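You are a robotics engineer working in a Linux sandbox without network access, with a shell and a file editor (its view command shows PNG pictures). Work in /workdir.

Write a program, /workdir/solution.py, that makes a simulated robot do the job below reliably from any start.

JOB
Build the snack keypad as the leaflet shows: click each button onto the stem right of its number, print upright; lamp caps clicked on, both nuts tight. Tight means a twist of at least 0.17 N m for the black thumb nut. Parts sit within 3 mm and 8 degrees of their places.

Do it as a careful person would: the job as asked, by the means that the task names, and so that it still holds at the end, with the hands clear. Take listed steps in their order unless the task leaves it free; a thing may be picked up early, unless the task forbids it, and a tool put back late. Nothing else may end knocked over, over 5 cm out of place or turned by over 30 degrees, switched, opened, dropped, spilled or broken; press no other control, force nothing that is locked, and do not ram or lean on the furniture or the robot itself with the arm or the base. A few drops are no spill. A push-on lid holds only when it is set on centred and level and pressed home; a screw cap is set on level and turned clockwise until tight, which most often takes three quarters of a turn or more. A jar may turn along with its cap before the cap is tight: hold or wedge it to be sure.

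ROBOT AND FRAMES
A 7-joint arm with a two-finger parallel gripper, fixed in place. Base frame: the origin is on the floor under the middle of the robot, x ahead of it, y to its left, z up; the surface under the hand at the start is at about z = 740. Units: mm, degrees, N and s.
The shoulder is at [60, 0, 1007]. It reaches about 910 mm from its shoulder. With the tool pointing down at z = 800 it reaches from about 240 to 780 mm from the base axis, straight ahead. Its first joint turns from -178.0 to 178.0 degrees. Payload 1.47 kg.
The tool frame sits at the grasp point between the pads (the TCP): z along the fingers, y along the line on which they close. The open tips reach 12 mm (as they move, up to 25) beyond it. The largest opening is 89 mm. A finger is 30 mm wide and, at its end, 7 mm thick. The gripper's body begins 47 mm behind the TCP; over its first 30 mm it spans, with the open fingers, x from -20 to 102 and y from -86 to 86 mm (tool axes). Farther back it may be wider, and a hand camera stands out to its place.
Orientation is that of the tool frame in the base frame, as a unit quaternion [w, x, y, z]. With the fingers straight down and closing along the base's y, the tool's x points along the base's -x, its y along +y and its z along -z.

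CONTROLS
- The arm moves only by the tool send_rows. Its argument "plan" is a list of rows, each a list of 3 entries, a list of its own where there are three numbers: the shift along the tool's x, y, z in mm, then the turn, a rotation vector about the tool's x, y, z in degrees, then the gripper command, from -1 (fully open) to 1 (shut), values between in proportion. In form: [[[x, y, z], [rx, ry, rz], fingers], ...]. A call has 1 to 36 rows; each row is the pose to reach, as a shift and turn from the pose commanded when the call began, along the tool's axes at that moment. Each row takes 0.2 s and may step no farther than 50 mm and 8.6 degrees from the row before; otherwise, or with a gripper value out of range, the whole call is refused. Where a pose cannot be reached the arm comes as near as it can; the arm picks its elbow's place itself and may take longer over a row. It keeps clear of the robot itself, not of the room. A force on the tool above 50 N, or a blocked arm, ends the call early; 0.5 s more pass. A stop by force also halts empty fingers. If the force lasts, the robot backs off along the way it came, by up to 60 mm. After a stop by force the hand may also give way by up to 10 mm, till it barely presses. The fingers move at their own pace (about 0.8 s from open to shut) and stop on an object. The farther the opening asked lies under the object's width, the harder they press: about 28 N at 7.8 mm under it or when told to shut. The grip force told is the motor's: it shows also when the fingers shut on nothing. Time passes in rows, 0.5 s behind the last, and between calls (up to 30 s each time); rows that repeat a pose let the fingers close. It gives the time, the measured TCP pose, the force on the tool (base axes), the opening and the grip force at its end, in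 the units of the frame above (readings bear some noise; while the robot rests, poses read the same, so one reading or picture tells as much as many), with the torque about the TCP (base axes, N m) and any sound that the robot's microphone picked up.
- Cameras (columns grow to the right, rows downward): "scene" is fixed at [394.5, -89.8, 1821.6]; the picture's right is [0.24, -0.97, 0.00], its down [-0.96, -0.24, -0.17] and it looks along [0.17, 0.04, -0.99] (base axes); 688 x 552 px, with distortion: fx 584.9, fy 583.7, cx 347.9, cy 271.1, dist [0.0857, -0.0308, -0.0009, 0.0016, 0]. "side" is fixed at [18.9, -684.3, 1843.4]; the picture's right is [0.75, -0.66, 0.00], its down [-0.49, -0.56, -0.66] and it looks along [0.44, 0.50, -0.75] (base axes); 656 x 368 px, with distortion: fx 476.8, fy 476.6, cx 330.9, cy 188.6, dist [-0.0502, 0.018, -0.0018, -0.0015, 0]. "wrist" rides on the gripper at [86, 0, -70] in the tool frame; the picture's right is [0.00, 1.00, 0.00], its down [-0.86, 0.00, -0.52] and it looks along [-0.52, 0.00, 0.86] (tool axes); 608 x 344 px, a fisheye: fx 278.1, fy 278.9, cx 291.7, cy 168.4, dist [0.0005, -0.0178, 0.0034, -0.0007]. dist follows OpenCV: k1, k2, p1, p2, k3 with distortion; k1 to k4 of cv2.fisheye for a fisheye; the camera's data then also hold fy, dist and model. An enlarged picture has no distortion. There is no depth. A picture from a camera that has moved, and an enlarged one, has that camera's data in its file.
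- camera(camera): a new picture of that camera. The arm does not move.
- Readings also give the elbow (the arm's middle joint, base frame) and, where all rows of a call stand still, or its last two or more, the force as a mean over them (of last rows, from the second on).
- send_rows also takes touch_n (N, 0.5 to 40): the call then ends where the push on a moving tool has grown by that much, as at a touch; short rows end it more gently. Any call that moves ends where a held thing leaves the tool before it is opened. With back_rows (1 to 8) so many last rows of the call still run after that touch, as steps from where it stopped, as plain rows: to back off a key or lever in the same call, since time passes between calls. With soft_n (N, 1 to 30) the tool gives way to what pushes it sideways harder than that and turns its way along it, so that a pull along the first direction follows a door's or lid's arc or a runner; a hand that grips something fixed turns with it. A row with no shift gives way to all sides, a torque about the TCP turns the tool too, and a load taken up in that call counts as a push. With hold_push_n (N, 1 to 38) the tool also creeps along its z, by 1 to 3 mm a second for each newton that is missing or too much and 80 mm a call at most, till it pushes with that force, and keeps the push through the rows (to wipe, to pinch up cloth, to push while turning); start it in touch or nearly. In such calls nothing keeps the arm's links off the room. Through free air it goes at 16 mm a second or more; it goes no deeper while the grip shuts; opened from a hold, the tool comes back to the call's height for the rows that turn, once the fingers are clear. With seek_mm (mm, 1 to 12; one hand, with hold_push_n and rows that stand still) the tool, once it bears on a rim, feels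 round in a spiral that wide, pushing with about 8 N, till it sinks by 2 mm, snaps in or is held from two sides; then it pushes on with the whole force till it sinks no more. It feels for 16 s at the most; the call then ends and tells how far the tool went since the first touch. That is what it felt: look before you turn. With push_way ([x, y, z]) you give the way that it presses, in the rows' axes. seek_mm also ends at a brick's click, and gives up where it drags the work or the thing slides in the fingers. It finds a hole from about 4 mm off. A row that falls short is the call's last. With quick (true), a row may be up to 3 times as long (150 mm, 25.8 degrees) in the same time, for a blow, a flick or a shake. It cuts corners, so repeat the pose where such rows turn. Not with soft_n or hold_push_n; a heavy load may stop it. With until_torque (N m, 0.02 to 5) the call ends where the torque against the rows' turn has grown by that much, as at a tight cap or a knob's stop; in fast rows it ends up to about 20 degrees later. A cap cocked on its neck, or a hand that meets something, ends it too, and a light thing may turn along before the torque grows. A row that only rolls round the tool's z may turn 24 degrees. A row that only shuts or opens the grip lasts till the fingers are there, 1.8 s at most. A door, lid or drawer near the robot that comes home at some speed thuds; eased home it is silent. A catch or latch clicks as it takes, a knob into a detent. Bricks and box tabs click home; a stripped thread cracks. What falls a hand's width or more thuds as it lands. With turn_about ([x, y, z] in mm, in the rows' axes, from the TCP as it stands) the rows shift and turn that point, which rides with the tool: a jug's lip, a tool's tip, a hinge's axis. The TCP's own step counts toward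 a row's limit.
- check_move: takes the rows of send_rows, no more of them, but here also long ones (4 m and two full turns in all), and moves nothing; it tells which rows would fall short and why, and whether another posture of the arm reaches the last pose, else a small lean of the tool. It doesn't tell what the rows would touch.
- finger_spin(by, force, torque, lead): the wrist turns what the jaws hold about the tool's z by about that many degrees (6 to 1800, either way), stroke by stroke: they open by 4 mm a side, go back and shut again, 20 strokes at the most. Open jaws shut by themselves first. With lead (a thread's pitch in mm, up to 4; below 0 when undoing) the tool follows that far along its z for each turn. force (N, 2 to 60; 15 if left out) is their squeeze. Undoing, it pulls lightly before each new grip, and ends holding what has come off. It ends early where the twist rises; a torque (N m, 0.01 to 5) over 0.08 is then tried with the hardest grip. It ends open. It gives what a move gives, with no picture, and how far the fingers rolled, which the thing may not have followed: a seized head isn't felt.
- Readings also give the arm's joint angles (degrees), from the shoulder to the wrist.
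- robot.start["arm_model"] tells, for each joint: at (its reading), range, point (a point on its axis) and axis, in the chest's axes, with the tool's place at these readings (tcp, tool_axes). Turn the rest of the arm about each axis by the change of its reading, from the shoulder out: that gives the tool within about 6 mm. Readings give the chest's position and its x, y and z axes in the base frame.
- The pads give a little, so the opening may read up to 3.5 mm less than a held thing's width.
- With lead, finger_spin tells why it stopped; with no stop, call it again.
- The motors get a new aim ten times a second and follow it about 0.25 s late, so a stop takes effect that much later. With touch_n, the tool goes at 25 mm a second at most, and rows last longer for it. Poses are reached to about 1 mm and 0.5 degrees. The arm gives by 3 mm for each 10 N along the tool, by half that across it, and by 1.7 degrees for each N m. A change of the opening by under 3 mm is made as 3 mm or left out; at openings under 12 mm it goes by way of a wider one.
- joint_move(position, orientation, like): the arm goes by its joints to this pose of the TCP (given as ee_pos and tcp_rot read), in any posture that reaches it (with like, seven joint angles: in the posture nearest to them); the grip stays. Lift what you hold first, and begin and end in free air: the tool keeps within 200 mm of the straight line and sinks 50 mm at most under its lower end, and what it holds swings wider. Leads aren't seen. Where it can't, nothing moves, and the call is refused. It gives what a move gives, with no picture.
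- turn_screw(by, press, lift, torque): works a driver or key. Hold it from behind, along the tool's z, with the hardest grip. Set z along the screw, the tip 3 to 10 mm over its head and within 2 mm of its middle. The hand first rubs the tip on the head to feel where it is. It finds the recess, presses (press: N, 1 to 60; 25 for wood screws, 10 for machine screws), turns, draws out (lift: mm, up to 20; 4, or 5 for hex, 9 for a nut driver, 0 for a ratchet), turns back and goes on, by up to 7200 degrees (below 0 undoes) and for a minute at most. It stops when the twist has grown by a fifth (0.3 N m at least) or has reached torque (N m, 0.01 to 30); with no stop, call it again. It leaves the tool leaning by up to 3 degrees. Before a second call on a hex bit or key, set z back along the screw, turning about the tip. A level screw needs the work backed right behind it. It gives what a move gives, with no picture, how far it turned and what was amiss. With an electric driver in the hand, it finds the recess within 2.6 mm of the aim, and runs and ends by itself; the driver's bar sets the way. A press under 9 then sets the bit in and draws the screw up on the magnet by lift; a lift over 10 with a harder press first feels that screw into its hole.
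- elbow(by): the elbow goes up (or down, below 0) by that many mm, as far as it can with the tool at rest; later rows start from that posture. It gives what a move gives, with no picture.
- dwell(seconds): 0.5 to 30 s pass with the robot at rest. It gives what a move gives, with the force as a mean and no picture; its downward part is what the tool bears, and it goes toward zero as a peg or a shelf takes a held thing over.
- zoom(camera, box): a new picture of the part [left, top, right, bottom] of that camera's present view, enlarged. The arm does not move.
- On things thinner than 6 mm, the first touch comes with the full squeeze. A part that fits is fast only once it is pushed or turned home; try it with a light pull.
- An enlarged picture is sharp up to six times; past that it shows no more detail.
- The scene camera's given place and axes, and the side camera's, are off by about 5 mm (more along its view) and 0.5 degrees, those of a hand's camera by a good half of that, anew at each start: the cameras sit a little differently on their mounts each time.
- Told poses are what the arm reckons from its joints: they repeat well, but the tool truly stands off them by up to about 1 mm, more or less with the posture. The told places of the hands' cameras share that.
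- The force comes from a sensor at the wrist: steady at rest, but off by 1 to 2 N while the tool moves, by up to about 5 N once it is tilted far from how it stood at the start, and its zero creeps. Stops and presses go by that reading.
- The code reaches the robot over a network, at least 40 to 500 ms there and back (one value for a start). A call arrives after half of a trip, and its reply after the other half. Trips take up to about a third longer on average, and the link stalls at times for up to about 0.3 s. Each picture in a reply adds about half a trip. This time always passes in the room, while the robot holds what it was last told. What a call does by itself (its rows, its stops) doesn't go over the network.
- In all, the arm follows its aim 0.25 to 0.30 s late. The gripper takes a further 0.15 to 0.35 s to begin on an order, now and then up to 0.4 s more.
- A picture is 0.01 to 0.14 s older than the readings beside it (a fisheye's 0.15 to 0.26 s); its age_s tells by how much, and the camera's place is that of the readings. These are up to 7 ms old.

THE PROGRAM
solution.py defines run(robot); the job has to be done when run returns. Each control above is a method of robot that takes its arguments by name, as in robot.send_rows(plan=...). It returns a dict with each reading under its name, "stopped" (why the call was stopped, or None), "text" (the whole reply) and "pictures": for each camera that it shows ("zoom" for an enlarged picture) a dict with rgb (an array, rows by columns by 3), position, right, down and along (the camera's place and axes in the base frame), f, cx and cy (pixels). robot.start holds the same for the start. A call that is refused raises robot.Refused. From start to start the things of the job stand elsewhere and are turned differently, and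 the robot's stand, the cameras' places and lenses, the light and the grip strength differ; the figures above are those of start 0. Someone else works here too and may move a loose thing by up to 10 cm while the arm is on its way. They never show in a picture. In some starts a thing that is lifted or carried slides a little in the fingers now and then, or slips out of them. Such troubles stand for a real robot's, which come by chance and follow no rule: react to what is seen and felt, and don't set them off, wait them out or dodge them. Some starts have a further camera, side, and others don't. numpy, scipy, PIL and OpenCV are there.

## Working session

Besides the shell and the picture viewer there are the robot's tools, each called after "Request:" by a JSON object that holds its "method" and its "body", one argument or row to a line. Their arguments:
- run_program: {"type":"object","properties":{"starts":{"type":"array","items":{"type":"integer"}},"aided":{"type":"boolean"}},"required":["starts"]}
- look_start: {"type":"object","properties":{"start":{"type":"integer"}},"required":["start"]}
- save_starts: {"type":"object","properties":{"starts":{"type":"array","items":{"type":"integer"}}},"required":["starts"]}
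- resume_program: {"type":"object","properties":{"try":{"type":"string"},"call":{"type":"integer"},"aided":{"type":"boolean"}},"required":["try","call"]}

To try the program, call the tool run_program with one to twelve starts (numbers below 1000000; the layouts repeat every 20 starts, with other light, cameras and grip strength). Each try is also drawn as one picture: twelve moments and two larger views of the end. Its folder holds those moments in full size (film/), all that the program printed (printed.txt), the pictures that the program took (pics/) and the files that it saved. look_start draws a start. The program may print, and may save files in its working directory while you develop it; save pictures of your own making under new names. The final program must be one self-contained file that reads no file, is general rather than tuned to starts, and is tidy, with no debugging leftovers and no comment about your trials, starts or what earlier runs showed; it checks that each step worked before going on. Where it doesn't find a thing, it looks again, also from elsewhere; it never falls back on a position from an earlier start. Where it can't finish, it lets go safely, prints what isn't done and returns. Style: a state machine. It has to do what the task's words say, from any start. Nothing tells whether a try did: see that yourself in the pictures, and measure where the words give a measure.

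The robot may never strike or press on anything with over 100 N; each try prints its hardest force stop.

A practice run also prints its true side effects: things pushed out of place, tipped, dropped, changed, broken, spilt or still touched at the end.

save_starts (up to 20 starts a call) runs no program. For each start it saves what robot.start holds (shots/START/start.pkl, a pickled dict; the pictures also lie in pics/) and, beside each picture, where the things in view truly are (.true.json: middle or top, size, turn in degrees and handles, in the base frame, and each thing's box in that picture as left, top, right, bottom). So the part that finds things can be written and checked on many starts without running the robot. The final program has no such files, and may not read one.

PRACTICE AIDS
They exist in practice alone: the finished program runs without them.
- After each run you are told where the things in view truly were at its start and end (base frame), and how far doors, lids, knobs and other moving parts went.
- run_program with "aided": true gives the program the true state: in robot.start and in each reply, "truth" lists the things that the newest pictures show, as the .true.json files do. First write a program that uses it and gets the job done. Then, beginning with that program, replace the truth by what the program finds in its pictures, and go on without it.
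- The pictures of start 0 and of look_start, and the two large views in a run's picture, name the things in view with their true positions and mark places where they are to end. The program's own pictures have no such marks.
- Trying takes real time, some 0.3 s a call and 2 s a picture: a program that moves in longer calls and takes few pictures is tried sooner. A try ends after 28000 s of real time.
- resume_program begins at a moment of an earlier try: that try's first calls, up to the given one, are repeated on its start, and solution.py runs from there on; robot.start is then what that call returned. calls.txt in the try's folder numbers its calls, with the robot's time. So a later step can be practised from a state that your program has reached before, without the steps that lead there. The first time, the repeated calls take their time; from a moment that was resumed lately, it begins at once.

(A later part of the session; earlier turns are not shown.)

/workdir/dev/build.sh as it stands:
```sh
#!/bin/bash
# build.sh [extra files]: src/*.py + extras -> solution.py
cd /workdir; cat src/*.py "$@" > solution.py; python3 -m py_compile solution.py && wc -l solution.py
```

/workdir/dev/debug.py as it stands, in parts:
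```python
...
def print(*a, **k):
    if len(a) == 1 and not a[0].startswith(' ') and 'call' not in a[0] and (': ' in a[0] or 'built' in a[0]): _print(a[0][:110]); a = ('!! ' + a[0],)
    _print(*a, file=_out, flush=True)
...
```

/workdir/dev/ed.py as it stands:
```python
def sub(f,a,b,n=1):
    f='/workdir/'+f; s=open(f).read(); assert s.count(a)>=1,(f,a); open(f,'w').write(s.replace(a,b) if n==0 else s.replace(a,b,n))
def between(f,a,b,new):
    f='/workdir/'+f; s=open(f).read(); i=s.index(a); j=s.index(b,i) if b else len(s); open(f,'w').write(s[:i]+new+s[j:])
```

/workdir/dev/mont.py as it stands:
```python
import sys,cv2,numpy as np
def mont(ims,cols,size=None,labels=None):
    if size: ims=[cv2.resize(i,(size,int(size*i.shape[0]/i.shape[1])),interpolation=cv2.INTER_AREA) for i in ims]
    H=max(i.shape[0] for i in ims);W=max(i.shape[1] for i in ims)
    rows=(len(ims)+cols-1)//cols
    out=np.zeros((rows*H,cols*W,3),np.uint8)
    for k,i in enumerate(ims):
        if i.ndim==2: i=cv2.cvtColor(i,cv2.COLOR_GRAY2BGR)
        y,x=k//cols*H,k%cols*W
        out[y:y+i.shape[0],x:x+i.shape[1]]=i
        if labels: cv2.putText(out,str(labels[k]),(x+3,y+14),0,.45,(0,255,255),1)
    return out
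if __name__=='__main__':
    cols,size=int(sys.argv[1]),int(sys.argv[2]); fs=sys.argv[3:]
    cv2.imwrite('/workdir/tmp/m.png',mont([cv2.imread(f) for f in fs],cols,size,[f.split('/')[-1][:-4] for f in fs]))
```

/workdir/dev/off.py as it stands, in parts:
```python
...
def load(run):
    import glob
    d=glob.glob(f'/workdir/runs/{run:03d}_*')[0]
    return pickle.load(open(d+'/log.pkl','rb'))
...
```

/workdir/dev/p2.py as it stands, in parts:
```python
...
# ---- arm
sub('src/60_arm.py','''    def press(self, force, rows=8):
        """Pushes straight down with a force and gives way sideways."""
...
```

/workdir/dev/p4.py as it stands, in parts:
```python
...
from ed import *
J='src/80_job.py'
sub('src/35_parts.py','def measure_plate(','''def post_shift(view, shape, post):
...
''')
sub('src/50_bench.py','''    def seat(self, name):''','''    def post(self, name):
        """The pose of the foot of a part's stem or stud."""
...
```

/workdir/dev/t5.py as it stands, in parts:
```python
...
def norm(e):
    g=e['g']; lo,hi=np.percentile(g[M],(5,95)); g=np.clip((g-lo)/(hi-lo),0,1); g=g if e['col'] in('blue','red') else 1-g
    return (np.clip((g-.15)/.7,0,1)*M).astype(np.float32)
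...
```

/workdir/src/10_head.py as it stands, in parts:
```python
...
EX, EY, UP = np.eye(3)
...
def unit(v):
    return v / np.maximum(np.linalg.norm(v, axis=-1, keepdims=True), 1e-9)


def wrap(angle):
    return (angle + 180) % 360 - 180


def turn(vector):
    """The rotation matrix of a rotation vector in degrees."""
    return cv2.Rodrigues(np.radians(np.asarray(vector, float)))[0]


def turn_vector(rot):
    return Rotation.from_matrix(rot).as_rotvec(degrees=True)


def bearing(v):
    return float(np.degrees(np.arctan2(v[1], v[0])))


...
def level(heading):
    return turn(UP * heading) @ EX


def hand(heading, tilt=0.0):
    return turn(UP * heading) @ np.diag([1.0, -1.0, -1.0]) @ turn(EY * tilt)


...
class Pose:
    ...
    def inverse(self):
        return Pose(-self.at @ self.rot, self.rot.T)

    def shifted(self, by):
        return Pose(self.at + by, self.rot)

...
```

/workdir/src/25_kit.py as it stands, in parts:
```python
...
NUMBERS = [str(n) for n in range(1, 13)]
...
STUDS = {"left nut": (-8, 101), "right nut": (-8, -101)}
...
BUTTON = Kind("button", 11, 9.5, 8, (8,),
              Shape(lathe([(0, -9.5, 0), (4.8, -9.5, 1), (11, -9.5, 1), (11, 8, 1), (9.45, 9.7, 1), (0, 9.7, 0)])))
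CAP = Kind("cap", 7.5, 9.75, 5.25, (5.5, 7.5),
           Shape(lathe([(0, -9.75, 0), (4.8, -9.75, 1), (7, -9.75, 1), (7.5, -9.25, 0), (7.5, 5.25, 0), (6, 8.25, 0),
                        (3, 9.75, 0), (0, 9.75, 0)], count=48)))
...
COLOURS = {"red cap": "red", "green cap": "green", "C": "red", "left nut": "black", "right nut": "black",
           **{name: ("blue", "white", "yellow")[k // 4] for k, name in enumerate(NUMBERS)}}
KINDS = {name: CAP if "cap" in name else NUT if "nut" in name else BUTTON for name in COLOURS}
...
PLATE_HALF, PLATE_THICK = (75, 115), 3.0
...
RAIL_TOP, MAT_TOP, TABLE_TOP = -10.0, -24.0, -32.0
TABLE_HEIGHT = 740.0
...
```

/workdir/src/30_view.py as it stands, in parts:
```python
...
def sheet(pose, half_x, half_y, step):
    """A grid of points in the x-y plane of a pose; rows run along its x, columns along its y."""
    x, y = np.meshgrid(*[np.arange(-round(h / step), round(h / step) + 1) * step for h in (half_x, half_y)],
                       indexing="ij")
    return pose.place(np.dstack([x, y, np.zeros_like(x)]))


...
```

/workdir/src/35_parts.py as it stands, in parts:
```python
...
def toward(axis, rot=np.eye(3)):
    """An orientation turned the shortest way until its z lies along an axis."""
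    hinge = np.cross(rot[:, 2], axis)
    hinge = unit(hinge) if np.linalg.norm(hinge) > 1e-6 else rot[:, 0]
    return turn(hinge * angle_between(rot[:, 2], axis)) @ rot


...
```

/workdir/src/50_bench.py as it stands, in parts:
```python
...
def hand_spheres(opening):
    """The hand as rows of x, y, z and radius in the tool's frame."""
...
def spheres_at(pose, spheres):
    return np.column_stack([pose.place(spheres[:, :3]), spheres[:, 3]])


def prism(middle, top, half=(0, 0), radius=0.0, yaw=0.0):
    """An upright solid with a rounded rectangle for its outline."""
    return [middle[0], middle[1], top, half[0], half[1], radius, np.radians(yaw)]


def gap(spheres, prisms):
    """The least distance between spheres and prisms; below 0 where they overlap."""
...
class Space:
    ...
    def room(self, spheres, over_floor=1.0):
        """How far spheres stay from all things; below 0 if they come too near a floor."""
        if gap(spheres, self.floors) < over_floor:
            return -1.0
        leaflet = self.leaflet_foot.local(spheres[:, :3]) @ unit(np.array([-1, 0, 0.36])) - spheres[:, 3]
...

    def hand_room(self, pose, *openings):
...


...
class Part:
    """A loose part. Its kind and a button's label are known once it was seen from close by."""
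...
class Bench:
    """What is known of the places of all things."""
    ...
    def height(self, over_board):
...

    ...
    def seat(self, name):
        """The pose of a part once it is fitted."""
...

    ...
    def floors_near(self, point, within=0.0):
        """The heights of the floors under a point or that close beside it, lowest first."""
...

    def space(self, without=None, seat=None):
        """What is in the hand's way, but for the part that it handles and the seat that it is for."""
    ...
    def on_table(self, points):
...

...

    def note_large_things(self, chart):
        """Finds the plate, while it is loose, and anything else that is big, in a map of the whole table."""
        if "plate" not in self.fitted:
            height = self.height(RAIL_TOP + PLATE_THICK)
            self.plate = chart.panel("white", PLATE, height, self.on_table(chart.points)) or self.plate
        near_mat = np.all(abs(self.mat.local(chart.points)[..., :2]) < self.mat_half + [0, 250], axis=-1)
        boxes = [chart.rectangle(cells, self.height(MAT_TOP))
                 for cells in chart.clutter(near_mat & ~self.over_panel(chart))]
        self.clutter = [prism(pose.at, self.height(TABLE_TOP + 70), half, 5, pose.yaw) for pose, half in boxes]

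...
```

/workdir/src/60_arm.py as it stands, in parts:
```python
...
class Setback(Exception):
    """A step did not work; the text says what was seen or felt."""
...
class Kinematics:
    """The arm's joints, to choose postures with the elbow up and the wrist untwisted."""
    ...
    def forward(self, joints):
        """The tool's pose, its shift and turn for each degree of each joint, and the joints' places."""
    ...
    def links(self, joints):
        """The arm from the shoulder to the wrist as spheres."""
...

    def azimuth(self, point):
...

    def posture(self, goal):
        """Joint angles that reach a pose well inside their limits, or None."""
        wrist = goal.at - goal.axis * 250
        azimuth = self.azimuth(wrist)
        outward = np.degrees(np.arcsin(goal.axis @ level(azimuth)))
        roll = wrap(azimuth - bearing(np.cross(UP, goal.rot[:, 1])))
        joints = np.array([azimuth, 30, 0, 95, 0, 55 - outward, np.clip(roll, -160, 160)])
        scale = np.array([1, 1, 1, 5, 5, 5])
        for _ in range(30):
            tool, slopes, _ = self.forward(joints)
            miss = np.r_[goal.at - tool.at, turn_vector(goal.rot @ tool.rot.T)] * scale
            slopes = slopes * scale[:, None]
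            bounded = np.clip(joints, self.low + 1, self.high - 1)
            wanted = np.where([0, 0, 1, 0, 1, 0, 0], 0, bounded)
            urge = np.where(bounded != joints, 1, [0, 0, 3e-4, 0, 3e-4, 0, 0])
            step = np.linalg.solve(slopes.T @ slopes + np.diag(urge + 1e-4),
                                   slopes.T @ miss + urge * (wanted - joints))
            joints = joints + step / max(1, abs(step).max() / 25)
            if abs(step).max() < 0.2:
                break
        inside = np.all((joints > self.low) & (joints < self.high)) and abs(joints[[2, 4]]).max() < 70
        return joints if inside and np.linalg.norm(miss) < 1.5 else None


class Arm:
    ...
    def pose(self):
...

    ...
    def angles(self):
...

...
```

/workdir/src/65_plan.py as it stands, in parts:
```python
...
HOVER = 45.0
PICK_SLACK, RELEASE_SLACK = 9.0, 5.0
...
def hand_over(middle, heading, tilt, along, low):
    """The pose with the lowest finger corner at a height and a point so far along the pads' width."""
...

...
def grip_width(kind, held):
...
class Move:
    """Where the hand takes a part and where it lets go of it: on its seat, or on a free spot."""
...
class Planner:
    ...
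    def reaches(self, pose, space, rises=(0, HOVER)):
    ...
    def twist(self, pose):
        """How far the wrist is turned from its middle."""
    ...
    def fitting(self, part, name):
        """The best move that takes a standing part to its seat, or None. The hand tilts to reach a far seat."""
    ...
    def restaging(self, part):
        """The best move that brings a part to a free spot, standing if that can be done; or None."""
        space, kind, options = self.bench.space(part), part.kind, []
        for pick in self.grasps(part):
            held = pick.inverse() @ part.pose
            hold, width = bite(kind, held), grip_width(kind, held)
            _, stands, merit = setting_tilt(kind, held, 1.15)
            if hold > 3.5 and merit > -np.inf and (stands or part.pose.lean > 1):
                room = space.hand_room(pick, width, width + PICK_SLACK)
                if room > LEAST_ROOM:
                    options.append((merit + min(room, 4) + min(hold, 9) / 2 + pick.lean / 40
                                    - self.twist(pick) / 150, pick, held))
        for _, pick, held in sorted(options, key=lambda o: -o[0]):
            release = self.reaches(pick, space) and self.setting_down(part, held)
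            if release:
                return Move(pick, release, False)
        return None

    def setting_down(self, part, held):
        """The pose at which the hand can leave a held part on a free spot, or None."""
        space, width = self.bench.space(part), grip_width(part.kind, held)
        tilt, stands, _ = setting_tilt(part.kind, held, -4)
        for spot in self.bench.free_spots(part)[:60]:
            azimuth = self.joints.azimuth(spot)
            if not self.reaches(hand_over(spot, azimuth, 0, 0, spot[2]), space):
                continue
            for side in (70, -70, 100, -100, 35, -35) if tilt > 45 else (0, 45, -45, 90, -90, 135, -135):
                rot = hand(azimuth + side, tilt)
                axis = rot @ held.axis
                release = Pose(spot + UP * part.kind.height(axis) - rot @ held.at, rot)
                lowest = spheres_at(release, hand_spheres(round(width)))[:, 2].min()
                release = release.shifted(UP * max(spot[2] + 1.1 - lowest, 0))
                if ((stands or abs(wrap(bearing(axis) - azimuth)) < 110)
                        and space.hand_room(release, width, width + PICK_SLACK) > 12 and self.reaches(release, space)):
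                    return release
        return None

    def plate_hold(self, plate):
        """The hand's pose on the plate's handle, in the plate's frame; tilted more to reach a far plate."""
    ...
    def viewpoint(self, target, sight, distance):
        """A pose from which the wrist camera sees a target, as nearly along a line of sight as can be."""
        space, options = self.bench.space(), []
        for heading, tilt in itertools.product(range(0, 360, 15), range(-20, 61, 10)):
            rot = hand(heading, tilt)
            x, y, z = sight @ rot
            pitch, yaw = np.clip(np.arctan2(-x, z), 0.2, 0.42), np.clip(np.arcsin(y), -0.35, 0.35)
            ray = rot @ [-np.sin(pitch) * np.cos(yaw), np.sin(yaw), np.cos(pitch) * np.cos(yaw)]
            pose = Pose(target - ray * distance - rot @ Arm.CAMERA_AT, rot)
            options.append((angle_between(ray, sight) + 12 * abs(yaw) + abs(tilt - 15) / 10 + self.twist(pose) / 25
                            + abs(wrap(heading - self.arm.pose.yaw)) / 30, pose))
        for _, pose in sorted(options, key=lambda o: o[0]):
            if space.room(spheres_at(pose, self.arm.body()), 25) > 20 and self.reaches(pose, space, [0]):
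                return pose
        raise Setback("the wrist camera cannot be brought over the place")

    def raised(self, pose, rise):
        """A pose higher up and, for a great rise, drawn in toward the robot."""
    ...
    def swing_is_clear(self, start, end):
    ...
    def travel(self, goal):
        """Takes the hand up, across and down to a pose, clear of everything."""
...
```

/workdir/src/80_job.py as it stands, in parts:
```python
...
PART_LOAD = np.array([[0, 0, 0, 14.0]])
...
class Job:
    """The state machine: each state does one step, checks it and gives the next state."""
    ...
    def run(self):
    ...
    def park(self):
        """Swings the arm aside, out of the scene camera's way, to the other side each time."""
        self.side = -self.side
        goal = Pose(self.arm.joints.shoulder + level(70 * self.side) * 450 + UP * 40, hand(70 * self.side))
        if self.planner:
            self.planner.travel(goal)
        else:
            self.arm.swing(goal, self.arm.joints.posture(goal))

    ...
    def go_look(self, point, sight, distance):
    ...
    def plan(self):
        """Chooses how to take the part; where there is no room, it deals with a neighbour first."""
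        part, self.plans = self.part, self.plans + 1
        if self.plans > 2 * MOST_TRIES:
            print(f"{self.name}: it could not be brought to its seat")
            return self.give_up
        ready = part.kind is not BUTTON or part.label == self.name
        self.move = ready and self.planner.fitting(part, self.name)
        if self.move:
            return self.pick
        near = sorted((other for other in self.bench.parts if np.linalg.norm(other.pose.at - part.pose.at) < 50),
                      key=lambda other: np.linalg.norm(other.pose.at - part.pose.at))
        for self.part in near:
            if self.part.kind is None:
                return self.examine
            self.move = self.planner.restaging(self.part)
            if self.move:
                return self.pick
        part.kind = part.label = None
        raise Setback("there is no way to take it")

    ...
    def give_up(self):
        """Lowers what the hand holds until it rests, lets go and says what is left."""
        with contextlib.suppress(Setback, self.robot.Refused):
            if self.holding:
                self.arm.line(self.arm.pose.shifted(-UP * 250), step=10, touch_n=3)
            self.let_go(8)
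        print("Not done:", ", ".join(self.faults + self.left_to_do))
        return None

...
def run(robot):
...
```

```bash
cd /workdir && python3 - <<'EOF'
import json,glob
import numpy as np
for s in range(20):
    T=[]
    for c in ('scene','side','wrist'):
        for f in glob.glob(f'/workdir/shots/{s}/pics/*{c}.true.json'):
            for t in json.load(open(f))['things']:
                if not any(t['name']==u['name'] and t['centre']==u['centre'] for u in T): T.append(t)
    pl=[t for t in T if 'plate' in t['name']]
    print(s,len(T),pl and (pl[0]['centre'],pl[0]['yaw']), 'lying',[(t['name'][:3],t['centre'][:2],t['tilt']) for t in T if t['tilt']>5], set(t['name'] for t in T if 'butt' not in t['name'] and 'cap' not in t['name'] and 'plate' not in t['name']))
EOF
grep -h "^   parts" runs/02[03]*/dbg.txt | sed 's/.*plate/plate/' | cut -c1-150; python3 - <<'EOF'
import pickle,glob
for f in sorted(glob.glob('/workdir/runs/023*/log.pkl')):
    e=[e for e in pickle.load(open(f,'rb')) if e['tag']=='locate'][-1]
    print(e['board'][0].round(),e['mat'][0].round(),e['mat_half'].round())
EOF
```

```text
0 16 ([705.0, 265.0, 772.0], -90.0) lying [('red', [445.0, 62.0], 90), ('gre', [600.0, 169.0], 90)] set()
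1 16 ([755.0, 315.0, 772.0], -90.0) lying [('num', [551.0, -241.0], 90), ('red', [587.0, 205.0], 90), ('gre', [611.0, 105.0], 90)] set()
2 16 ([655.0, 265.0, 772.0], -90.0) lying [('red', [365.0, 58.0], 90), ('gre', [444.0, 86.0], 90)] set()
3 16 ([655.0, 115.0, 772.0], -90.0) lying [('num', [453.0, -405.0], 90), ('red', [532.0, -22.0], 90), ('gre', [535.0, 35.0], 90)] set()
4 16 ([655.0, 215.0, 772.0], -90.0) lying [('can', [454.0, 93.0], 90), ('red', [553.0, 173.0], 90), ('gre', [557.0, 205.0], 90)] set()
5 16 ([655.0, 215.0, 772.0], -90.0) lying [('num', [464.0, -286.0], 26), ('num', [452.0, -363.0], 90), ('red', [412.0, 44.0], 90), ('gre', [404.0, 119.0], 90)] set()
6 16 ([705.0, 315.0, 772.0], -90.0) lying [('red', [423.0, 97.0], 90), ('gre', [504.0, 311.0], 90)] set()
7 16 ([655.0, 215.0, 772.0], -90.0) lying [('num', [454.0, -292.0], 90), ('num', [449.0, -206.0], 90), ('red', [488.0, 49.0], 90), ('gre', [441.0, 209.0], 90)] set()
8 16 ([655.0, 365.0, 772.0], -90.0) lying [('red', [458.0, 165.0], 90), ('gre', [555.0, 364.0], 90)] set()
9 16 ([655.0, 215.0, 772.0], -90.0) lying [('red', [367.0, 144.0], 90), ('gre', [414.0, 229.0], 90)] set()
10 16 ([655.0, 215.0, 772.0], -90.0) lying [('red', [494.0, 208.0], 90), ('gre', [482.0, 71.0], 90)] set()
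11 16 ([705.0, 265.0, 772.0], -90.0) lying [('red', [586.0, 127.0], 90), ('gre', [544.0, 108.0], 90)] set()
12 16 ([655.0, 215.0, 772.0], -90.0) lying [('red', [403.0, -22.0], 90), ('gre', [434.0, 154.0], 90)] set()
13 16 ([705.0, 315.0, 772.0], -90.0) lying [('red', [580.0, 186.0], 90), ('gre', [386.0, 143.0], 90)] set()
14 16 ([655.0, 315.0, 772.0], -90.0) lying [('red', [496.0, 310.0], 90), ('gre', [444.0, 216.0], 90)] set()
15 16 ([655.0, 315.0, 772.0], -90.0) lying [('red', [444.0, 103.0], 90), ('gre', [420.0, 175.0], 90)] set()
16 16 ([705.0, 265.0, 772.0], -90.0) lying [('red', [509.0, 129.0], 90), ('gre', [599.0, 239.0], 90)] set()
17 16 ([705.0, 165.0, 772.0], -90.0) lying [('red', [597.0, 42.0], 90), ('gre', [405.0, 33.0], 90)] set()
18 16 ([655.0, 315.0, 772.0], -90.0) lying [('red', [345.0, 191.0], 90), ('gre', [436.0, 296.0], 90)] set()
19 16 ([705.0, 315.0, 772.0], -90.0) lying [('red', [418.0, 272.0], 90), ('gre', [560.0, 90.0], 90)] set()
plate [759.7 316.  766. ] lean0.0 yaw-0 ax-122 clutter [[824.0, 637.0, 811.0, 82.0, 90.0, 5.0, 0.0], [721.0, -530.0, 811.0, 55.0, 112.0, 5.0, -1.0]] {
plate [652.7 215.  765.3] lean0.0 yaw1 ax21 clutter [[626.0, -623.0, 810.0, 57.0, 107.0, 5.0, 2.0], [645.0, -749.0, 810.0, 9.0, 161.0, 5.0, -2.0], [50
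plate [652.7 215.  765.3] lean0.0 yaw1 ax20 clutter [[626.0, -623.0, 810.0, 57.0, 107.0, 5.0, 2.0], [644.0, -749.0, 810.0, 9.0, 161.0, 5.0, -2.0], [49
plate [656.9 363.7 765.5] lean0.0 yaw-0 ax-148 clutter [[619.0, -474.0, 810.0, 59.0, 109.0, 5.0, 2.0], [759.0, 622.0, 810.0, 26.0, 40.0, 5.0, -2.0]] {
plate [655.  215.7 765.6] lean0.0 yaw-0 ax-117 clutter [[731.0, 538.0, 811.0, 61.0, 95.0, 5.0, 0.0], [622.0, -621.0, 811.0, 54.0, 112.0, 5.0, -1.0], [
plate [705.6 266.1 765.1] lean0.0 yaw0 ax-130 clutter [[664.0, -578.0, 810.0, 55.0, 102.0, 5.0, -2.0]] {'wrist': array([ 0.02, -0.01]), 'scene': array
plate [705.6 266.1 765.1] lean0.0 yaw0 ax-130 clutter [[664.0, -578.0, 810.0, 55.0, 102.0, 5.0, -2.0]] {'wrist': array([ 0.02, -0.01]), 'scene': array
plate [655.9 267.5 765.4] lean0.0 yaw0 ax-134 clutter [[638.0, 589.0, 810.0, 89.0, 162.0, 5.0, -2.0], [618.0, -576.0, 810.0, 49.0, 104.0, 5.0, -2.0]] 
plate [655.9 114.1 765. ] lean0.0 yaw0 ax37 clutter [[615.0, -712.0, 810.0, 44.0, 103.0, 5.0, -2.0], [708.0, 380.0, 810.0, 35.0, 75.0, 5.0, -2.0], [53
plate [655.9 114.1 765. ] lean0.0 yaw0 ax38 clutter [[617.0, -712.0, 810.0, 44.0, 105.0, 5.0, -2.0], [710.0, 381.0, 810.0, 36.0, 74.0, 5.0, -2.0]] {'w
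plate [654.9 217.8 764.5] lean0.0 yaw0 ax-98 clutter [[623.0, -634.0, 809.0, 56.0, 117.0, 5.0, -1.0]] {'wrist': array([ 0.07, -0.01]), 'scene': array(
plate [703.4 314.2 765.2] lean0.0 yaw0 ax88 clutter [[669.0, -530.0, 810.0, 55.0, 114.0, 5.0, -1.0]] {'wrist': array([0.01, 0.  ]), 'scene': array([ 0
plate [655.  215.1 765.1] lean0.0 yaw0 ax-13 clutter [[638.0, 534.0, 810.0, 97.0, 161.0, 5.0, -2.0]] {'wrist': array([0., 0.]), 'scene': array([ 0.  ,
plate [656.6 216.9 765.4] lean0.0 yaw-0 ax-129 clutter [[719.0, 538.0, 810.0, 82.0, 89.0, 5.0, 0.0], [615.0, -633.0, 810.0, 52.0, 105.0, 5.0, -2.0], [
plate [654.  215.1 765.1] lean0.0 yaw0 ax106 clutter [[601.0, -630.0, 810.0, 52.0, 101.0, 5.0, -1.0], [578.0, 471.0, 810.0, 25.0, 60.0, 5.0, 2.0]] {'w
[660. -21. 772.] [686. -20. 748.] [160. 441.]
[611. -20. 772.] [636. -20. 748.] [161. 442.]
[ 611. -170.  772.] [ 635. -169.  748.] [159. 437.]
[610. -70. 771.] [636. -70. 747.] [161. 442.]
[660.  30. 772.] [684.  29. 748.] [159. 438.]
[611. -71. 772.] [636. -73. 748.] [160. 438.]
[610. -71. 772.] [637. -71. 748.] [161. 443.]
[610. -70. 772.] [634. -70. 748.] [160. 439.]
```

```bash
cd /workdir && cat > dev/mc.py <<'EOF'
"""Monte Carlo of the planning alone: perfect perception, a kinematic arm."""
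import sys; sys.path.insert(0,'dev')
import lib
from lib import *
import collections
START=pickle.load(open('/workdir/shots/0/start.pkl','rb'))
class FR:
    class Refused(Exception): pass
class FakeArm:
    def __init__(s):
        s.joints=Kinematics(START); s.angles=np.array(START['joint angles']); s.width=88.8; s.load=np.zeros((0,4)); s.fast=False
        s.pose=s.joints.forward(s.angles)[0]; s.short=0; s.top=0
    def body(s): return np.vstack([hand_spheres(round(s.width)), s.load])
    def swing(s,goal,joints): s.pose,s.angles=goal,joints
    def line(s,goal,**k):
        a=s.pose; sh=goal.at-a.at; sp=turn_vector(goal.rot@a.rot.T); n=1+int(max(np.linalg.norm(sh)/30,np.linalg.norm(sp)/7)); q=s.angles
        sc=np.array([1,1,1,5,5,5])
        for t in list(np.arange(1,n+1)/n)+[1]:
            g=Pose(a.at+sh*t,turn(sp*t)@a.rot)
            for _ in range(3):
                tool,J,_=s.joints.forward(q); miss=np.r_[g.at-tool.at,turn_vector(g.rot@tool.rot.T)]*sc; J=J*sc[:,None]
                q=q+np.linalg.solve(J.T@J+np.eye(7)*.05,J.T@miss)
        s.angles=q; s.pose=goal; s.top=max(s.top,goal.at[2])
    move=line
    def lift(s,by,**k): s.line(s.pose.shifted(UP*by))
    def grip(s,w): s.width=w
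    def ease_off(s): pass
    def look(s,*a): return None
class Sim(Job):
    def __init__(s,bench,world,rng):
        s.robot,s.arm=FR(),FakeArm(); s.bench=bench; s.planner=Planner(s.arm,bench); s.scene_views=None; s.side=1
        s.part=s.move=s.held=None; s.faults=[]; s.setbacks=s.searches=s.plans=0; s.world=world; s.rng=rng; s.maxplans=0; s.picks=0
        for k,v in vars(Job(type('R',(),dict(start=START))())).items():
            if not hasattr(s,k): setattr(s,k,v)
    def find_board(s): s.park(); return s.next_step
    def refind_board(s): s.park(); s.go_look(s.bench.board.at,-UP,230); return s.next_step
    def glance(s,*a,**k): pass
    def search(s):
        s.searches+=1
        if s.searches>9: return s.give_up
        s.park()
        for w in s.world:
            if not any(np.linalg.norm(w.pose.at-p.pose.at)<5 for p in s.bench.parts): s.bench.parts.append(Part(w.colour,Pose(w.pose.at)))
        return s.next_step
    def true(s,p): return min(s.world,key=lambda w:np.linalg.norm(w.pose.at-p.pose.at))
    def examine(s):
        p=s.part; w=s.true(p); pose=w.pose; s.go_look(pose.at,-UP,175)
        outward=(pose.at-s.arm.joints.shoulder)*[1,1,0]; o=outward if np.linalg.norm(outward)<600 else -outward
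        for side in (pose.axis,-pose.axis) if pose.lean>45 else (o,): s.go_look(pose.at,-unit(level(bearing(side))+UP*1.1),160)
        p.kind,p.label,p.pose=w.kind,w.label,w.pose; return s.choose_part
    def pick(s):
        p,arm=s.part,s.arm; held=s.move.pick.inverse()@p.pose; width=grip_width(p.kind,held); arm.grip(width+PICK_SLACK)
        s.planner.travel(s.move.pick.shifted(UP*HOVER)); arm.line(s.move.pick); arm.width=width; s.picks+=1; s.maxplans=max(s.maxplans,s.plans)
        s.held=Pose(held.at+s.rng.normal(0,.4,3)*[1,0,1],turn(s.rng.normal(0,.3,3))@held.rot); arm.load=spheres_at(held,PART_LOAD); s.bench.parts.remove(p); s.w=s.true(p); s.world.remove(s.w); arm.lift(HOVER)
        return s.align if s.move.fits else s.set_down
    def pull_lightly(s): s.arm.lift(HOVER); return True
    def let_go(s,slack):
        if s.holding and s.name!='plate' and not s.arm.fast:
            q=s.arm.pose@s.held; ax=UP if q.lean<28 else -UP if q.lean>152 else unit(q.axis*[1,1,0]); at=q.at+s.rng.normal(0,1.5,3)
            at[2]=s.bench.floors_near(at)[-1]+s.w.kind.height(ax); s.w.pose=Pose(at,toward(ax,q.rot)); s.world.append(s.w)
        s.arm.fast=False; Job.let_go(s,slack)
    def align(s):
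        s.planner.travel(s.move.release.shifted(UP*HOVER)); s.arm.line(s.move.release); s.arm.fast=True; s.let_go(5); return s.step_done
    def find_plate(s):
        b=s.bench; last=b.plate
        for sight,d in ((-UP,260),(unit(last.rot[:,0]*.7-UP),250)): s.go_look(last.at,sight,d)
        if np.linalg.norm(last.at-b.seat('plate').at)<1: return s.step_done
        hold=s.planner.plate_hold(last); s.arm.grip(61); s.planner.travel((last@hold).shifted(UP*HOVER)); s.arm.line(last@hold); s.arm.width=52
        o=sheet(Pose(-UP),*PLATE_HALF,19).reshape(-1,3); s.held=hold.inverse(); s.arm.load=spheres_at(s.held,np.column_stack([o,np.full(len(o),2)]))
        b.rails=[prism(last.at,b.height(RAIL_TOP),PLATE_HALF,yaw=last.yaw)]; b.plate=None; s.arm.lift(HOVER+20); s.move=Move(last@hold,b.seat('plate')@hold,True); return s.lay_plate
    def lay_plate(s):
        s.planner.travel(s.move.release.shifted(UP*HOVER)); s.arm.line(s.move.release); s.let_go(4); s.bench.plate=s.bench.seat('plate'); return s.find_plate
def layout(n,rng):
    T=[]
    for c in ('scene','side','wrist'):
        for f in glob.glob(f'/workdir/shots/{n}/pics/*{c}.true.json'):
            for t in json.load(open(f))['things']:
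                if not any(t['name']==u['name'] and t['centre']==u['centre'] for u in T): T.append(t)
    pc=np.array(next(t for t in T if 'plate' in t['name'])['centre']); board=Pose(pc+[-45,-285,0.]+np.r_[rng.normal(0,1,2),0])
    b=Bench(board,Pose(board.at+[25,0,-24]),np.array([160,440.])); b.plate=Pose(pc+[0,0,-7.])
    b.clutter=[prism(board.at+[15,-560,0],810,(55,110),5),prism(board.at+[30,600,0],810,(90,150),5)]
    names=list(rng.permutation(NUMBERS)); W=[]
    def rest(name,xy,yaw,tilt):
        k=KINDS[name]; ax=UP if tilt<45 else level(yaw); at=np.r_[xy[:2],0.]; at[2]=b.floors_near(at)[-1]+k.height(ax)
        return Part(COLOURS[name],Pose(at,toward(ax)@turn(UP*rng.uniform(0,360))),k,name if k is BUTTON else None)
    def free(xy,me=None):
        p=np.r_[xy,0]; return b.floors_near(p,16)[-1]<760 and b.floors_near(p,12)==b.floors_near(p,-12) and gap(np.array([[*xy,0,0]]),b.clutter)>20 and all(w is me or np.linalg.norm(w.pose.at[:2]-xy)>32 for w in W) and 270<np.linalg.norm(xy) and np.linalg.norm(xy-[60,0])<790 and b.on_table(p)
    for t in T:
        name={'num':None,'can':'C','red':'red cap','gre':'green cap','fac':0}[t['name'][:3]]
        if name==0: continue
        name=name or str(names.pop()); W.append(rest(name,np.array(t['centre']),t['yaw'] if rng.random()<.4 else rng.uniform(0,360),t['tilt'])); W[-1].n=name
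    for name in STUDS:
        while True:
            xy=np.array([rng.uniform(280,820),board.at[1]+rng.uniform(-300,400)])
            if free(xy): W.append(rest(name,xy,rng.uniform(0,360),90*(rng.random()<.1))); W[-1].n=name; break
    for k,w in enumerate(W):
        if rng.random()<(.6 if w.kind is CAP else .15):
            for _ in range(20):
                xy=w.pose.at[:2]+level(rng.uniform(0,360))[:2]*rng.uniform(30,100)
                if free(xy,w): W[k]=rest(w.n,xy,rng.uniform(0,360),w.pose.lean); W[k].n=w.n; break
    b.parts=[Part(w.colour,Pose(w.pose.at)) for w in W]
    return b,W
if __name__=='__main__':
    for seed in range(int(sys.argv[1]),int(sys.argv[2])):
        rng=np.random.default_rng(seed); b,W=layout(seed%20,rng); s=Sim(b,W,rng); out=[]
        lib.print=lambda *a: out.append(' '.join(map(str,a))+(f' @{np.round(s.part.pose.at)} lean{s.part.pose.lean:.0f} ax{bearing(s.part.pose.axis):.0f} {s.part.colour}' if s.part else ''))
        t=time.time(); s.run(); c=collections.Counter(out)
        print(seed,'picks',s.picks,'maxplans',s.maxplans,'top',round(s.arm.top),f'{time.time()-t:.0f}s',[f'{k[:110]} x{v}' for k,v in c.items() if 'built' not in k],flush=True)
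EOF
timeout 500 python3 dev/mc.py 0 10 > tmp/mc0.txt 2>&1 & timeout 500 python3 dev/mc.py 10 20 > tmp/mc1.txt 2>&1; wait; cat tmp/mc0.txt tmp/mc1.txt
```

```text
0 picks 22 maxplans 2 top 957 15s []
1 picks 25 maxplans 3 top 957 21s []
2 picks 20 maxplans 2 top 1000 12s []
3 picks 25 maxplans 3 top 957 22s []
4 picks 28 maxplans 5 top 957 21s []
5 picks 11 maxplans 3 top 2742 12s ['3: there is no clear way for the hand @[ 425. -350.  751.] lean90 ax-134 blue x10', 'Not done: 3, 4, 5, 6, 7, 8, 9, 10, 11, 12, plate, left nut, right nut @[ 425. -350.  751.] lean90 ax-134 blue x1']
6 picks 22 maxplans 2 top 957 16s []
7 picks 24 maxplans 3 top 957 17s []
8 picks 23 maxplans 3 top 1120 15s []
9 picks 22 maxplans 3 top 957 14s []
10 picks 21 maxplans 3 top 957 11s []
11 picks 21 maxplans 2 top 957 13s []
12 picks 20 maxplans 2 top 957 12s []
13 picks 23 maxplans 3 top 957 15s []
14 picks 17 maxplans 2 top 1182 11s ['plate: there is no clear way for the hand x10', 'Not done: plate, left nut, right nut x1']
15 picks 19 maxplans 3 top 1182 13s ['plate: there is no clear way for the hand x10', 'Not done: plate, left nut, right nut x1']
16 picks 23 maxplans 3 top 957 16s []
17 picks 23 maxplans 3 top 957 18s []
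18 picks 18 maxplans 2 top 1182 13s ['plate: there is no clear way for the hand x10', 'Not done: plate, left nut, right nut x1']
19 picks 23 maxplans 3 top 957 16s []
```

```bash
cd /workdir && cat > dev/t31.py <<'EOF'
import sys; sys.path.insert(0,'dev')
from mc import *
seed=int(sys.argv[1]); rng=np.random.default_rng(seed); b,W=layout(seed%20,rng); s=Sim(b,W,rng)
T=Planner.travel
def tr(self,goal):
    a=self.arm.angles.copy(); p=self.arm.pose
    try: T(self,goal)
    except Setback:
        import traceback; print([f.name for f in traceback.extract_stack()][-4:])
        print('from',p.at,a,'to',goal.at,round(goal.lean),round(goal.yaw), 'now',self.arm.pose.at,self.arm.angles)
        sp=b.space()
        for rise in (0,30,60,120,200):
            over=self.raised(goal,rise); q=self.joints.posture(over); print(rise,over.at,q)
            if q is not None: print('    ',[ (round(sp.room(spheres_at(self.joints.forward(j)[0],self.arm.body()),30)),round(sp.room(self.joints.links(j),30))) for j in np.linspace(self.arm.angles,q,16)])
        sys.exit()
Planner.travel=tr
s.run()
EOF
python3 dev/t31.py 14; python3 dev/t31.py 5
```

```text
['run', 'find_plate', 'go_look', 'tr']
from [553.93  29.02 947.03] [  3.36  -5.93   0.35 134.09  -2.33  31.89   5.47] to [478.21  26.1  873.05] 120 -15 now [ 494.03   25.49 1137.03] [  3.65 -23.55   0.33 118.69  -1.35  64.91   4.32]
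0 [478.21  26.1  873.05] [-37.89  39.85  65.08 161.23  45.07 -84.03 -27.84]
     [(324, 376), (287, 376), (252, 376), (217, 376), (184, 352), (152, 313), (123, 279), (97, 251), (75, 230), (57, 217), (44, 213), (35, 215), (32, 222), (40, 233), (54, 233), (75, 236)]
30 [478.21  26.1  903.05] None
60 [478.21  26.1  933.05] None
120 [439.26  23.66 993.05] None
200 [ 439.26   23.66 1073.05] None
['<module>', 'run', 'set_down', 'tr']
from [ 413.51 -361.24  814.48] [-57.61  20.38   7.72 118.04  16.11  44.54  71.55] to [ 410.43 -349.15  817.2 ] 118 -9 now [ 371.54 -318.36 1004.48] [-59.19  -4.61   6.56 116.28  15.18  71.15  75.72]
0 [ 410.43 -349.15  817.2 ] [-133.43   65.43   64.42  149.66  -20.01  -19.92  -67.37]
     [(219, 441), (181, 401), (143, 355), (102, 312), (73, 274), (-1, 240), (-1, 214), (-1, 194), (-1, 183), (-1, 178), (-1, 179), (-1, 183), (-1, 191), (-1, 200), (-1, 211), (52, 222)]
30 [ 410.43 -349.15  847.2 ] None
60 [ 410.43 -349.15  877.2 ] None
120 [ 367.92 -306.81  937.2 ] None
200 [ 329.23 -268.27 1017.2 ] None
```

```bash
cd /workdir && cat > dev/p30.py <<'EOF'
import sys; sys.path.insert(0,'dev')
from ed import *
f='src/65_plan.py'
between(f,'    def travel(self, goal):','        raise Setback("there is no clear way for the hand")','''    def way_to(self, goal, start, highest=200):
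        """The lowest pose over a goal to which the arm can swing from a posture, and its joints there; or None."""
        for rise in (0, 30, 60, 120, 200):
            over = self.raised(goal, rise)
            joints = self.joints.posture(over) if rise <= highest else None
            if joints is not None and self.swing_is_clear(start, joints):
                return over, joints
        return None

    def has_way(self, goal, rise=HOVER):
        """Whether the hand can come over a pose from high up."""
        high = self.joints.aloft(self.joints.azimuth(goal.at))
        return self.way_to(goal.shifted(UP * rise), self.joints.posture(high)) is not None

    def travel(self, goal, detour=True):
        """Takes the hand up, across and down to a pose, clear of everything; if need be by way of a high one."""
        high = self.joints.aloft(self.joints.azimuth(goal.at))
        for leave, highest in ((0, 30), (30, 60), (40, 120), (120, 200)):
            if leave and self.arm.pose.at[2] < high.at[2] - 20:
                self.arm.move(self.raised(self.arm.pose, leave))
            way = self.way_to(goal, self.arm.angles, highest)
            if way:
                self.arm.swing(*way)
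                if way[0].at[2] > goal.at[2]:
                    self.arm.move(goal, rest=3)
                return
        if not detour:
            raise Setback("there is no clear way for the hand")
        self.travel(high, False)
        self.travel(goal, False)
''')
EOF
cat dev/ed.py
```

```text
def sub(f,a,b,n=1):
    f='/workdir/'+f; s=open(f).read(); assert s.count(a)>=1,(f,a); open(f,'w').write(s.replace(a,b) if n==0 else s.replace(a,b,n))
def between(f,a,b,new):
    f='/workdir/'+f; s=open(f).read(); i=s.index(a); j=s.index(b,i) if b else len(s); open(f,'w').write(s[:i]+new+s[j:])
```

```bash
cd /workdir && cat > dev/p30.py <<'EOF'
import sys; sys.path.insert(0,'dev')
from ed import *
f='src/65_plan.py'
between(f,'    def travel(self, goal):',None,'''    def way_to(self, goal, start, highest=200):
        """The lowest pose over a goal to which the arm can swing from a posture, and its joints there; or None."""
        for rise in (0, 30, 60, 120, 200):
            over = self.raised(goal, rise)
            joints = self.joints.posture(over) if rise <= highest else None
            if joints is not None and self.swing_is_clear(start, joints):
                return over, joints
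        return None

    def has_way(self, goal, rise=HOVER):
        """Whether the hand can come over a pose from high up."""
        high = self.joints.aloft(self.joints.azimuth(goal.at))
        return self.way_to(goal.shifted(UP * rise), self.joints.posture(high)) is not None

    def travel(self, goal, detour=True):
        """Takes the hand up, across and down to a pose, clear of everything; if need be by way of a high one."""
        high = self.joints.aloft(self.joints.azimuth(goal.at))
        for leave, highest in ((0, 30), (30, 60), (40, 120), (120, 200)):
            if leave and self.arm.pose.at[2] < high.at[2] - 20:
                self.arm.move(self.raised(self.arm.pose, leave))
            way = self.way_to(goal, self.arm.angles, highest)
            if way:
                self.arm.swing(*way)
                if way[0].at[2] > goal.at[2]:
                    self.arm.move(goal, rest=3)
                return
        if not detour:
            raise Setback("there is no clear way for the hand")
        self.travel(high, False)
        self.travel(goal, False)
''')
sub(f,"release = self.reaches(pick, space) and self.setting_down(part, held)","release = self.reaches(pick, space) and self.has_way(pick) and self.setting_down(part, held)")
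sub(f,'''                if ((stands or abs(wrap(bearing(axis) - azimuth)) < 110)
                        and space.hand_room(release, width, width + PICK_SLACK) > 12 and self.reaches(release, space)):
''','''                if ((stands or abs(wrap(bearing(axis) - azimuth)) < 110)
                        and space.hand_room(release, width, width + PICK_SLACK) > 12
                        and self.reaches(release, space) and self.has_way(release)):
''')
sub(f,'''            if space.room(spheres_at(pose, self.arm.body()), 25) > 20 and self.reaches(pose, space, [0]):
''','''            if (space.room(spheres_at(pose, self.arm.body()), 30) > 20 and self.reaches(pose, space, [0])
                    and self.has_way(pose, 0)):
''')
f='src/60_arm.py'
sub(f,'''    def posture(self, goal):
''','''    def aloft(self, azimuth):
        """A high pose with the hand straight down, toward one side."""
        return Pose(self.shoulder + level(azimuth) * 450 + UP * 40, hand(azimuth))

    def posture(self, goal):
''')
sub(f,"and abs(joints[[2, 4]]).max() < 70","and np.all(abs(joints[[2, 4]]) < (40, 70))")
f='src/80_job.py'
sub(f,"goal = Pose(self.arm.joints.shoulder + level(70 * self.side) * 450 + UP * 40, hand(70 * self.side))","goal = self.arm.joints.aloft(70 * self.side)")
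sub(f,"self.arm.line(self.arm.pose.shifted(-UP * 250), step=10, touch_n=3)","self.arm.line(self.arm.pose.shifted(UP * (TABLE_HEIGHT - self.arm.pose.at[2])), step=10, touch_n=3)")
between(f,"        ready = part.kind is not BUTTON or part.label == self.name","        for self.part in near:",'''        self.move = None
        if part.kind is not BUTTON or part.label == self.name:
            bench.drop_panel_spots()
            self.move = self.planner.fitting(part, self.name)
        if self.move:
            return self.pick
        near = bench.parts_near(bench.seat(self.name).at) + bench.parts_near(part.pose.at)
''')
sub(f,"        part, self.plans = self.part, self.plans + 1\n","        part, bench = self.part, self.bench\n        self.plans += 1\n")
f='src/50_bench.py'
sub(f,'''    def note_large_things(self, chart):
''','''    def drop_panel_spots(self):
        """Forgets the spots on the panels that might have been a lost part, once that is found."""
        self.parts = [part for part in self.parts if part.kind or part.pose.at[2] < self.height(0)]

    def parts_near(self, point):
        """The loose parts that may be in the hand's way at a point, nearest first."""
        ranked = sorted(self.parts, key=lambda part: np.linalg.norm(part.pose.at - point))
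        return [part for part in ranked if np.linalg.norm(part.pose.at - point) < 50]

    def note_large_things(self, chart):
''')
EOF
python3 dev/p30.py && sed -n '/    def plan(self)/,/    def pick/p' src/80_job.py; timeout 550 python3 dev/mc.py 0 20 > tmp/mc0.txt 2>&1 & timeout 550 python3 dev/mc.py 20 40 > tmp/mc1.txt 2>&1; wait; cat tmp/mc0.txt tmp/mc1.txt
```

```text
    def plan(self):
        """Chooses how to take the part; where there is no room, it deals with a neighbour first."""
        part, bench = self.part, self.bench
        self.plans += 1
        if self.plans > 2 * MOST_TRIES:
            print(f"{self.name}: it could not be brought to its seat")
            return self.give_up
        self.move = None
        if part.kind is not BUTTON or part.label == self.name:
            bench.drop_panel_spots()
            self.move = self.planner.fitting(part, self.name)
        if self.move:
            return self.pick
        near = bench.parts_near(bench.seat(self.name).at) + bench.parts_near(part.pose.at)
        for self.part in near:
            if self.part.kind is None:
                return self.examine
            self.move = self.planner.restaging(self.part)
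            if self.move:
                return self.pick
        part.kind = part.label = None
        raise Setback("there is no way to take it")

    def pick(self):
0 picks 22 maxplans 2 top 957 16s []
1 picks 25 maxplans 3 top 957 22s []
2 picks 20 maxplans 2 top 957 12s []
3 picks 25 maxplans 3 top 957 22s []
4 picks 28 maxplans 5 top 957 23s []
5 picks 25 maxplans 3 top 957 18s []
6 picks 22 maxplans 2 top 957 17s []
7 picks 24 maxplans 3 top 957 18s []
8 picks 23 maxplans 3 top 957 16s []
9 picks 22 maxplans 3 top 957 15s []
10 picks 21 maxplans 3 top 957 13s []
11 picks 21 maxplans 2 top 957 14s []
12 picks 20 maxplans 2 top 957 13s []
13 picks 23 maxplans 3 top 957 16s []
14 picks 19 maxplans 2 top 957 11s []
15 picks 22 maxplans 3 top 957 14s []
16 picks 23 maxplans 3 top 957 18s []
17 picks 23 maxplans 3 top 957 19s []
18 picks 21 maxplans 2 top 957 14s []
19 picks 23 maxplans 3 top 957 17s []
20 picks 22 maxplans 2 top 957 16s []
21 picks 26 maxplans 3 top 957 22s []
22 picks 21 maxplans 3 top 957 13s []
23 picks 25 maxplans 3 top 957 19s []
24 picks 25 maxplans 4 top 957 19s []
25 picks 22 maxplans 2 top 957 15s []
26 picks 24 maxplans 3 top 957 20s []
27 picks 27 maxplans 3 top 957 23s []
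28 picks 20 maxplans 3 top 957 12s []
29 picks 32 maxplans 12 top 957 31s []
30 picks 21 maxplans 2 top 957 14s []
31 picks 21 maxplans 2 top 957 13s []
32 picks 20 maxplans 2 top 957 13s []
33 picks 20 maxplans 2 top 957 12s []
34 picks 20 maxplans 2 top 957 12s []
35 picks 20 maxplans 2 top 957 12s []
36 picks 24 maxplans 3 top 957 19s []
37 picks 21 maxplans 2 top 957 15s []
38 picks 22 maxplans 2 top 957 16s []
39 picks 21 maxplans 2 top 957 15s []
```

```bash
cd /workdir && cat > dev/t32.py <<'EOF'
import sys; sys.path.insert(0,'dev')
from mc import *
seed=int(sys.argv[1]); rng=np.random.default_rng(seed); b,W=layout(seed%20,rng); s=Sim(b,W,rng)
def P(p): return f"{np.round(p.at)} lean{p.lean:.0f} yaw{p.yaw:.0f} ax{bearing(p.axis):.0f}"
pk=Sim.pick
def pick(self):
    if not self.move.fits or self.plans>1: print(self.name,self.plans,self.part.colour,self.part.label,P(self.part.pose),'fits' if self.move.fits else 'restage',P(self.move.pick),'->',P(self.move.release))
    return pk(self)
Sim.pick=pick
print(b.board.at); s.run()
EOF
python3 dev/t32.py 29; bash dev/build.sh dev/debug.py
```

```text
[609.61 -69.95 772.  ]
red cap 1 red None [325. 181. 748.] lean90 yaw101 ax-169 restage [335. 183. 768.] lean180 yaw11 ax0 -> [381. 140. 768.] lean180 yaw112 ax0
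red cap 2 red None [385. 128. 748.] lean90 yaw-158 ax-68 restage [389. 118. 768.] lean172 yaw-68 ax112 -> [431.  76. 769.] lean118 yaw114 ax114
red cap 3 red None [425.  91. 750.] lean0 yaw40 ax144 fits [425.  91. 773.] lean180 yaw16 ax-36 -> [665.  -4. 808.] lean180 yaw0 ax0
green cap 1 green None [414. 229. 748.] lean90 yaw-74 ax-164 restage [403. 226. 768.] lean172 yaw-164 ax16 -> [427. 194. 769.] lean118 yaw100 ax100
green cap 2 green None [426. 210. 750.] lean0 yaw135 ax100 fits [426. 210. 773.] lean180 yaw27 ax-80 -> [665. -34. 808.] lean180 yaw-60 ax0
10 1 yellow 10 [ 662. -402.  758.] lean0 yaw-50 ax0 restage [ 666. -404.  780.] lean166 yaw-30 ax-30 -> [ 649. -292.  780.] lean166 yaw-26 ax-26
10 2 yellow 10 [ 645. -289.  758.] lean0 yaw-47 ax-53 fits [ 645. -289.  781.] lean180 yaw-11 ax127 -> [558. -51. 808.] lean180 yaw36 ax0
right nut 1 black None [ 731. -243.  760.] lean90 yaw156 ax66 restage [ 722. -239.  776.] lean180 yaw-24 ax0 -> [ 720. -221.  776.] lean180 yaw-64 ax0
right nut 2 black None [ 724. -230.  760.] lean90 yaw116 ax26 restage [ 728. -239.  776.] lean180 yaw-64 ax0 -> [ 721. -239.  776.] lean180 yaw-109 ax0
right nut 3 black None [ 728. -230.  760.] lean90 yaw71 ax-19 restage [ 723. -228.  780.] lean180 yaw-19 ax0 -> [ 722. -225.  780.] lean180 yaw-64 ax0
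right nut 4 black None [ 726. -229.  760.] lean90 yaw26 ax-64 restage [ 729. -237.  776.] lean180 yaw-64 ax0 -> [ 728. -237.  776.] lean180 yaw-64 ax0
right nut 5 black None [ 721. -228.  760.] lean90 yaw25 ax-65 restage [ 721. -228.  776.] lean180 yaw25 ax0 -> [ 725. -230.  776.] lean180 yaw71 ax0
right nut 6 black None [ 726. -230.  760.] lean90 yaw72 ax-18 restage [ 721. -228.  776.] lean180 yaw-18 ax0 -> [ 722. -225.  776.] lean180 yaw-64 ax0
right nut 7 black None [ 726. -228.  760.] lean90 yaw25 ax-65 restage [ 722. -230.  776.] lean180 yaw25 ax0 -> [ 723. -235.  776.] lean180 yaw71 ax0
right nut 8 black None [ 725. -231.  760.] lean90 yaw71 ax-19 restage [ 721. -229.  776.] lean180 yaw-19 ax0 -> [ 722. -225.  776.] lean180 yaw-64 ax0
right nut 9 black None [ 725. -228.  760.] lean90 yaw26 ax-64 restage [ 729. -235.  776.] lean180 yaw-64 ax0 -> [ 728. -237.  776.] lean180 yaw-64 ax0
right nut 10 black None [ 723. -230.  760.] lean90 yaw26 ax-64 restage [ 728. -239.  776.] lean180 yaw-64 ax0 -> [ 728. -220.  776.] lean180 yaw71 ax0
right nut 11 black None [ 723. -229.  760.] lean90 yaw161 ax71 restage [ 728. -214.  777.] lean166 yaw71 ax-109 -> [ 716. -240.  779.] lean118 yaw51 ax51
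right nut 12 black None [ 726. -229.  757.] lean0 yaw167 ax52 fits [ 726. -229.  777.] lean180 yaw-31 ax-128 -> [ 602. -171.  812.] lean180 yaw-18 ax0
The keypad is built.
1874 solution.py
```

```bash
cd /workdir && cat > dev/p31.py <<'EOF'
import sys; sys.path.insert(0,'dev')
from ed import *
f='src/65_plan.py'
sub(f,'''                if ((stands or abs(wrap(bearing(axis) - azimuth)) < 110)
                        and space.hand_room(release, width, width + PICK_SLACK) > 12
''','''                if ((stands or self.can_stand_up(spot, axis, space))
                        and space.hand_room(release, width, width + PICK_SLACK) > 12
''')
sub(f,'''    def setting_down(self, part, held):
''','''    def can_stand_up(self, spot, axis, space):
        """Whether the hand could take a part that lies on a spot from its top end, to set it upright."""
        pick = hand_over(spot + unit(spot * [1, 1, 0]) * 15, bearing(axis), -14, -11, spot[2])
        return self.twist(pick) < 110 and self.reaches(pick, space)

    def setting_down(self, part, held):
''')
EOF
python3 dev/p31.py; python3 dev/t32.py 29 | tail -5; bash dev/build.sh dev/debug.py; (timeout 3000 python3 dev/mc.py 40 200 > tmp/mc0.txt 2>&1 &) ; sleep 1
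```

```text
10 2 yellow 10 [ 645. -289.  758.] lean0 yaw-47 ax-53 fits [ 645. -289.  781.] lean180 yaw-11 ax127 -> [558. -51. 808.] lean180 yaw36 ax0
right nut 1 black None [ 731. -243.  760.] lean90 yaw156 ax66 restage [ 722. -239.  776.] lean180 yaw-24 ax0 -> [ 675. -246.  776.] lean180 yaw-22 ax0
right nut 2 black None [ 684. -250.  760.] lean90 yaw158 ax68 restage [ 690. -235.  777.] lean166 yaw68 ax-112 -> [ 696. -260.  779.] lean118 yaw49 ax49
right nut 3 black None [ 708. -250.  757.] lean0 yaw165 ax46 fits [ 708. -250.  777.] lean180 yaw-21 ax-134 -> [ 602. -171.  812.] lean180 yaw-18 ax0
The keypad is built.
1879 solution.py
```

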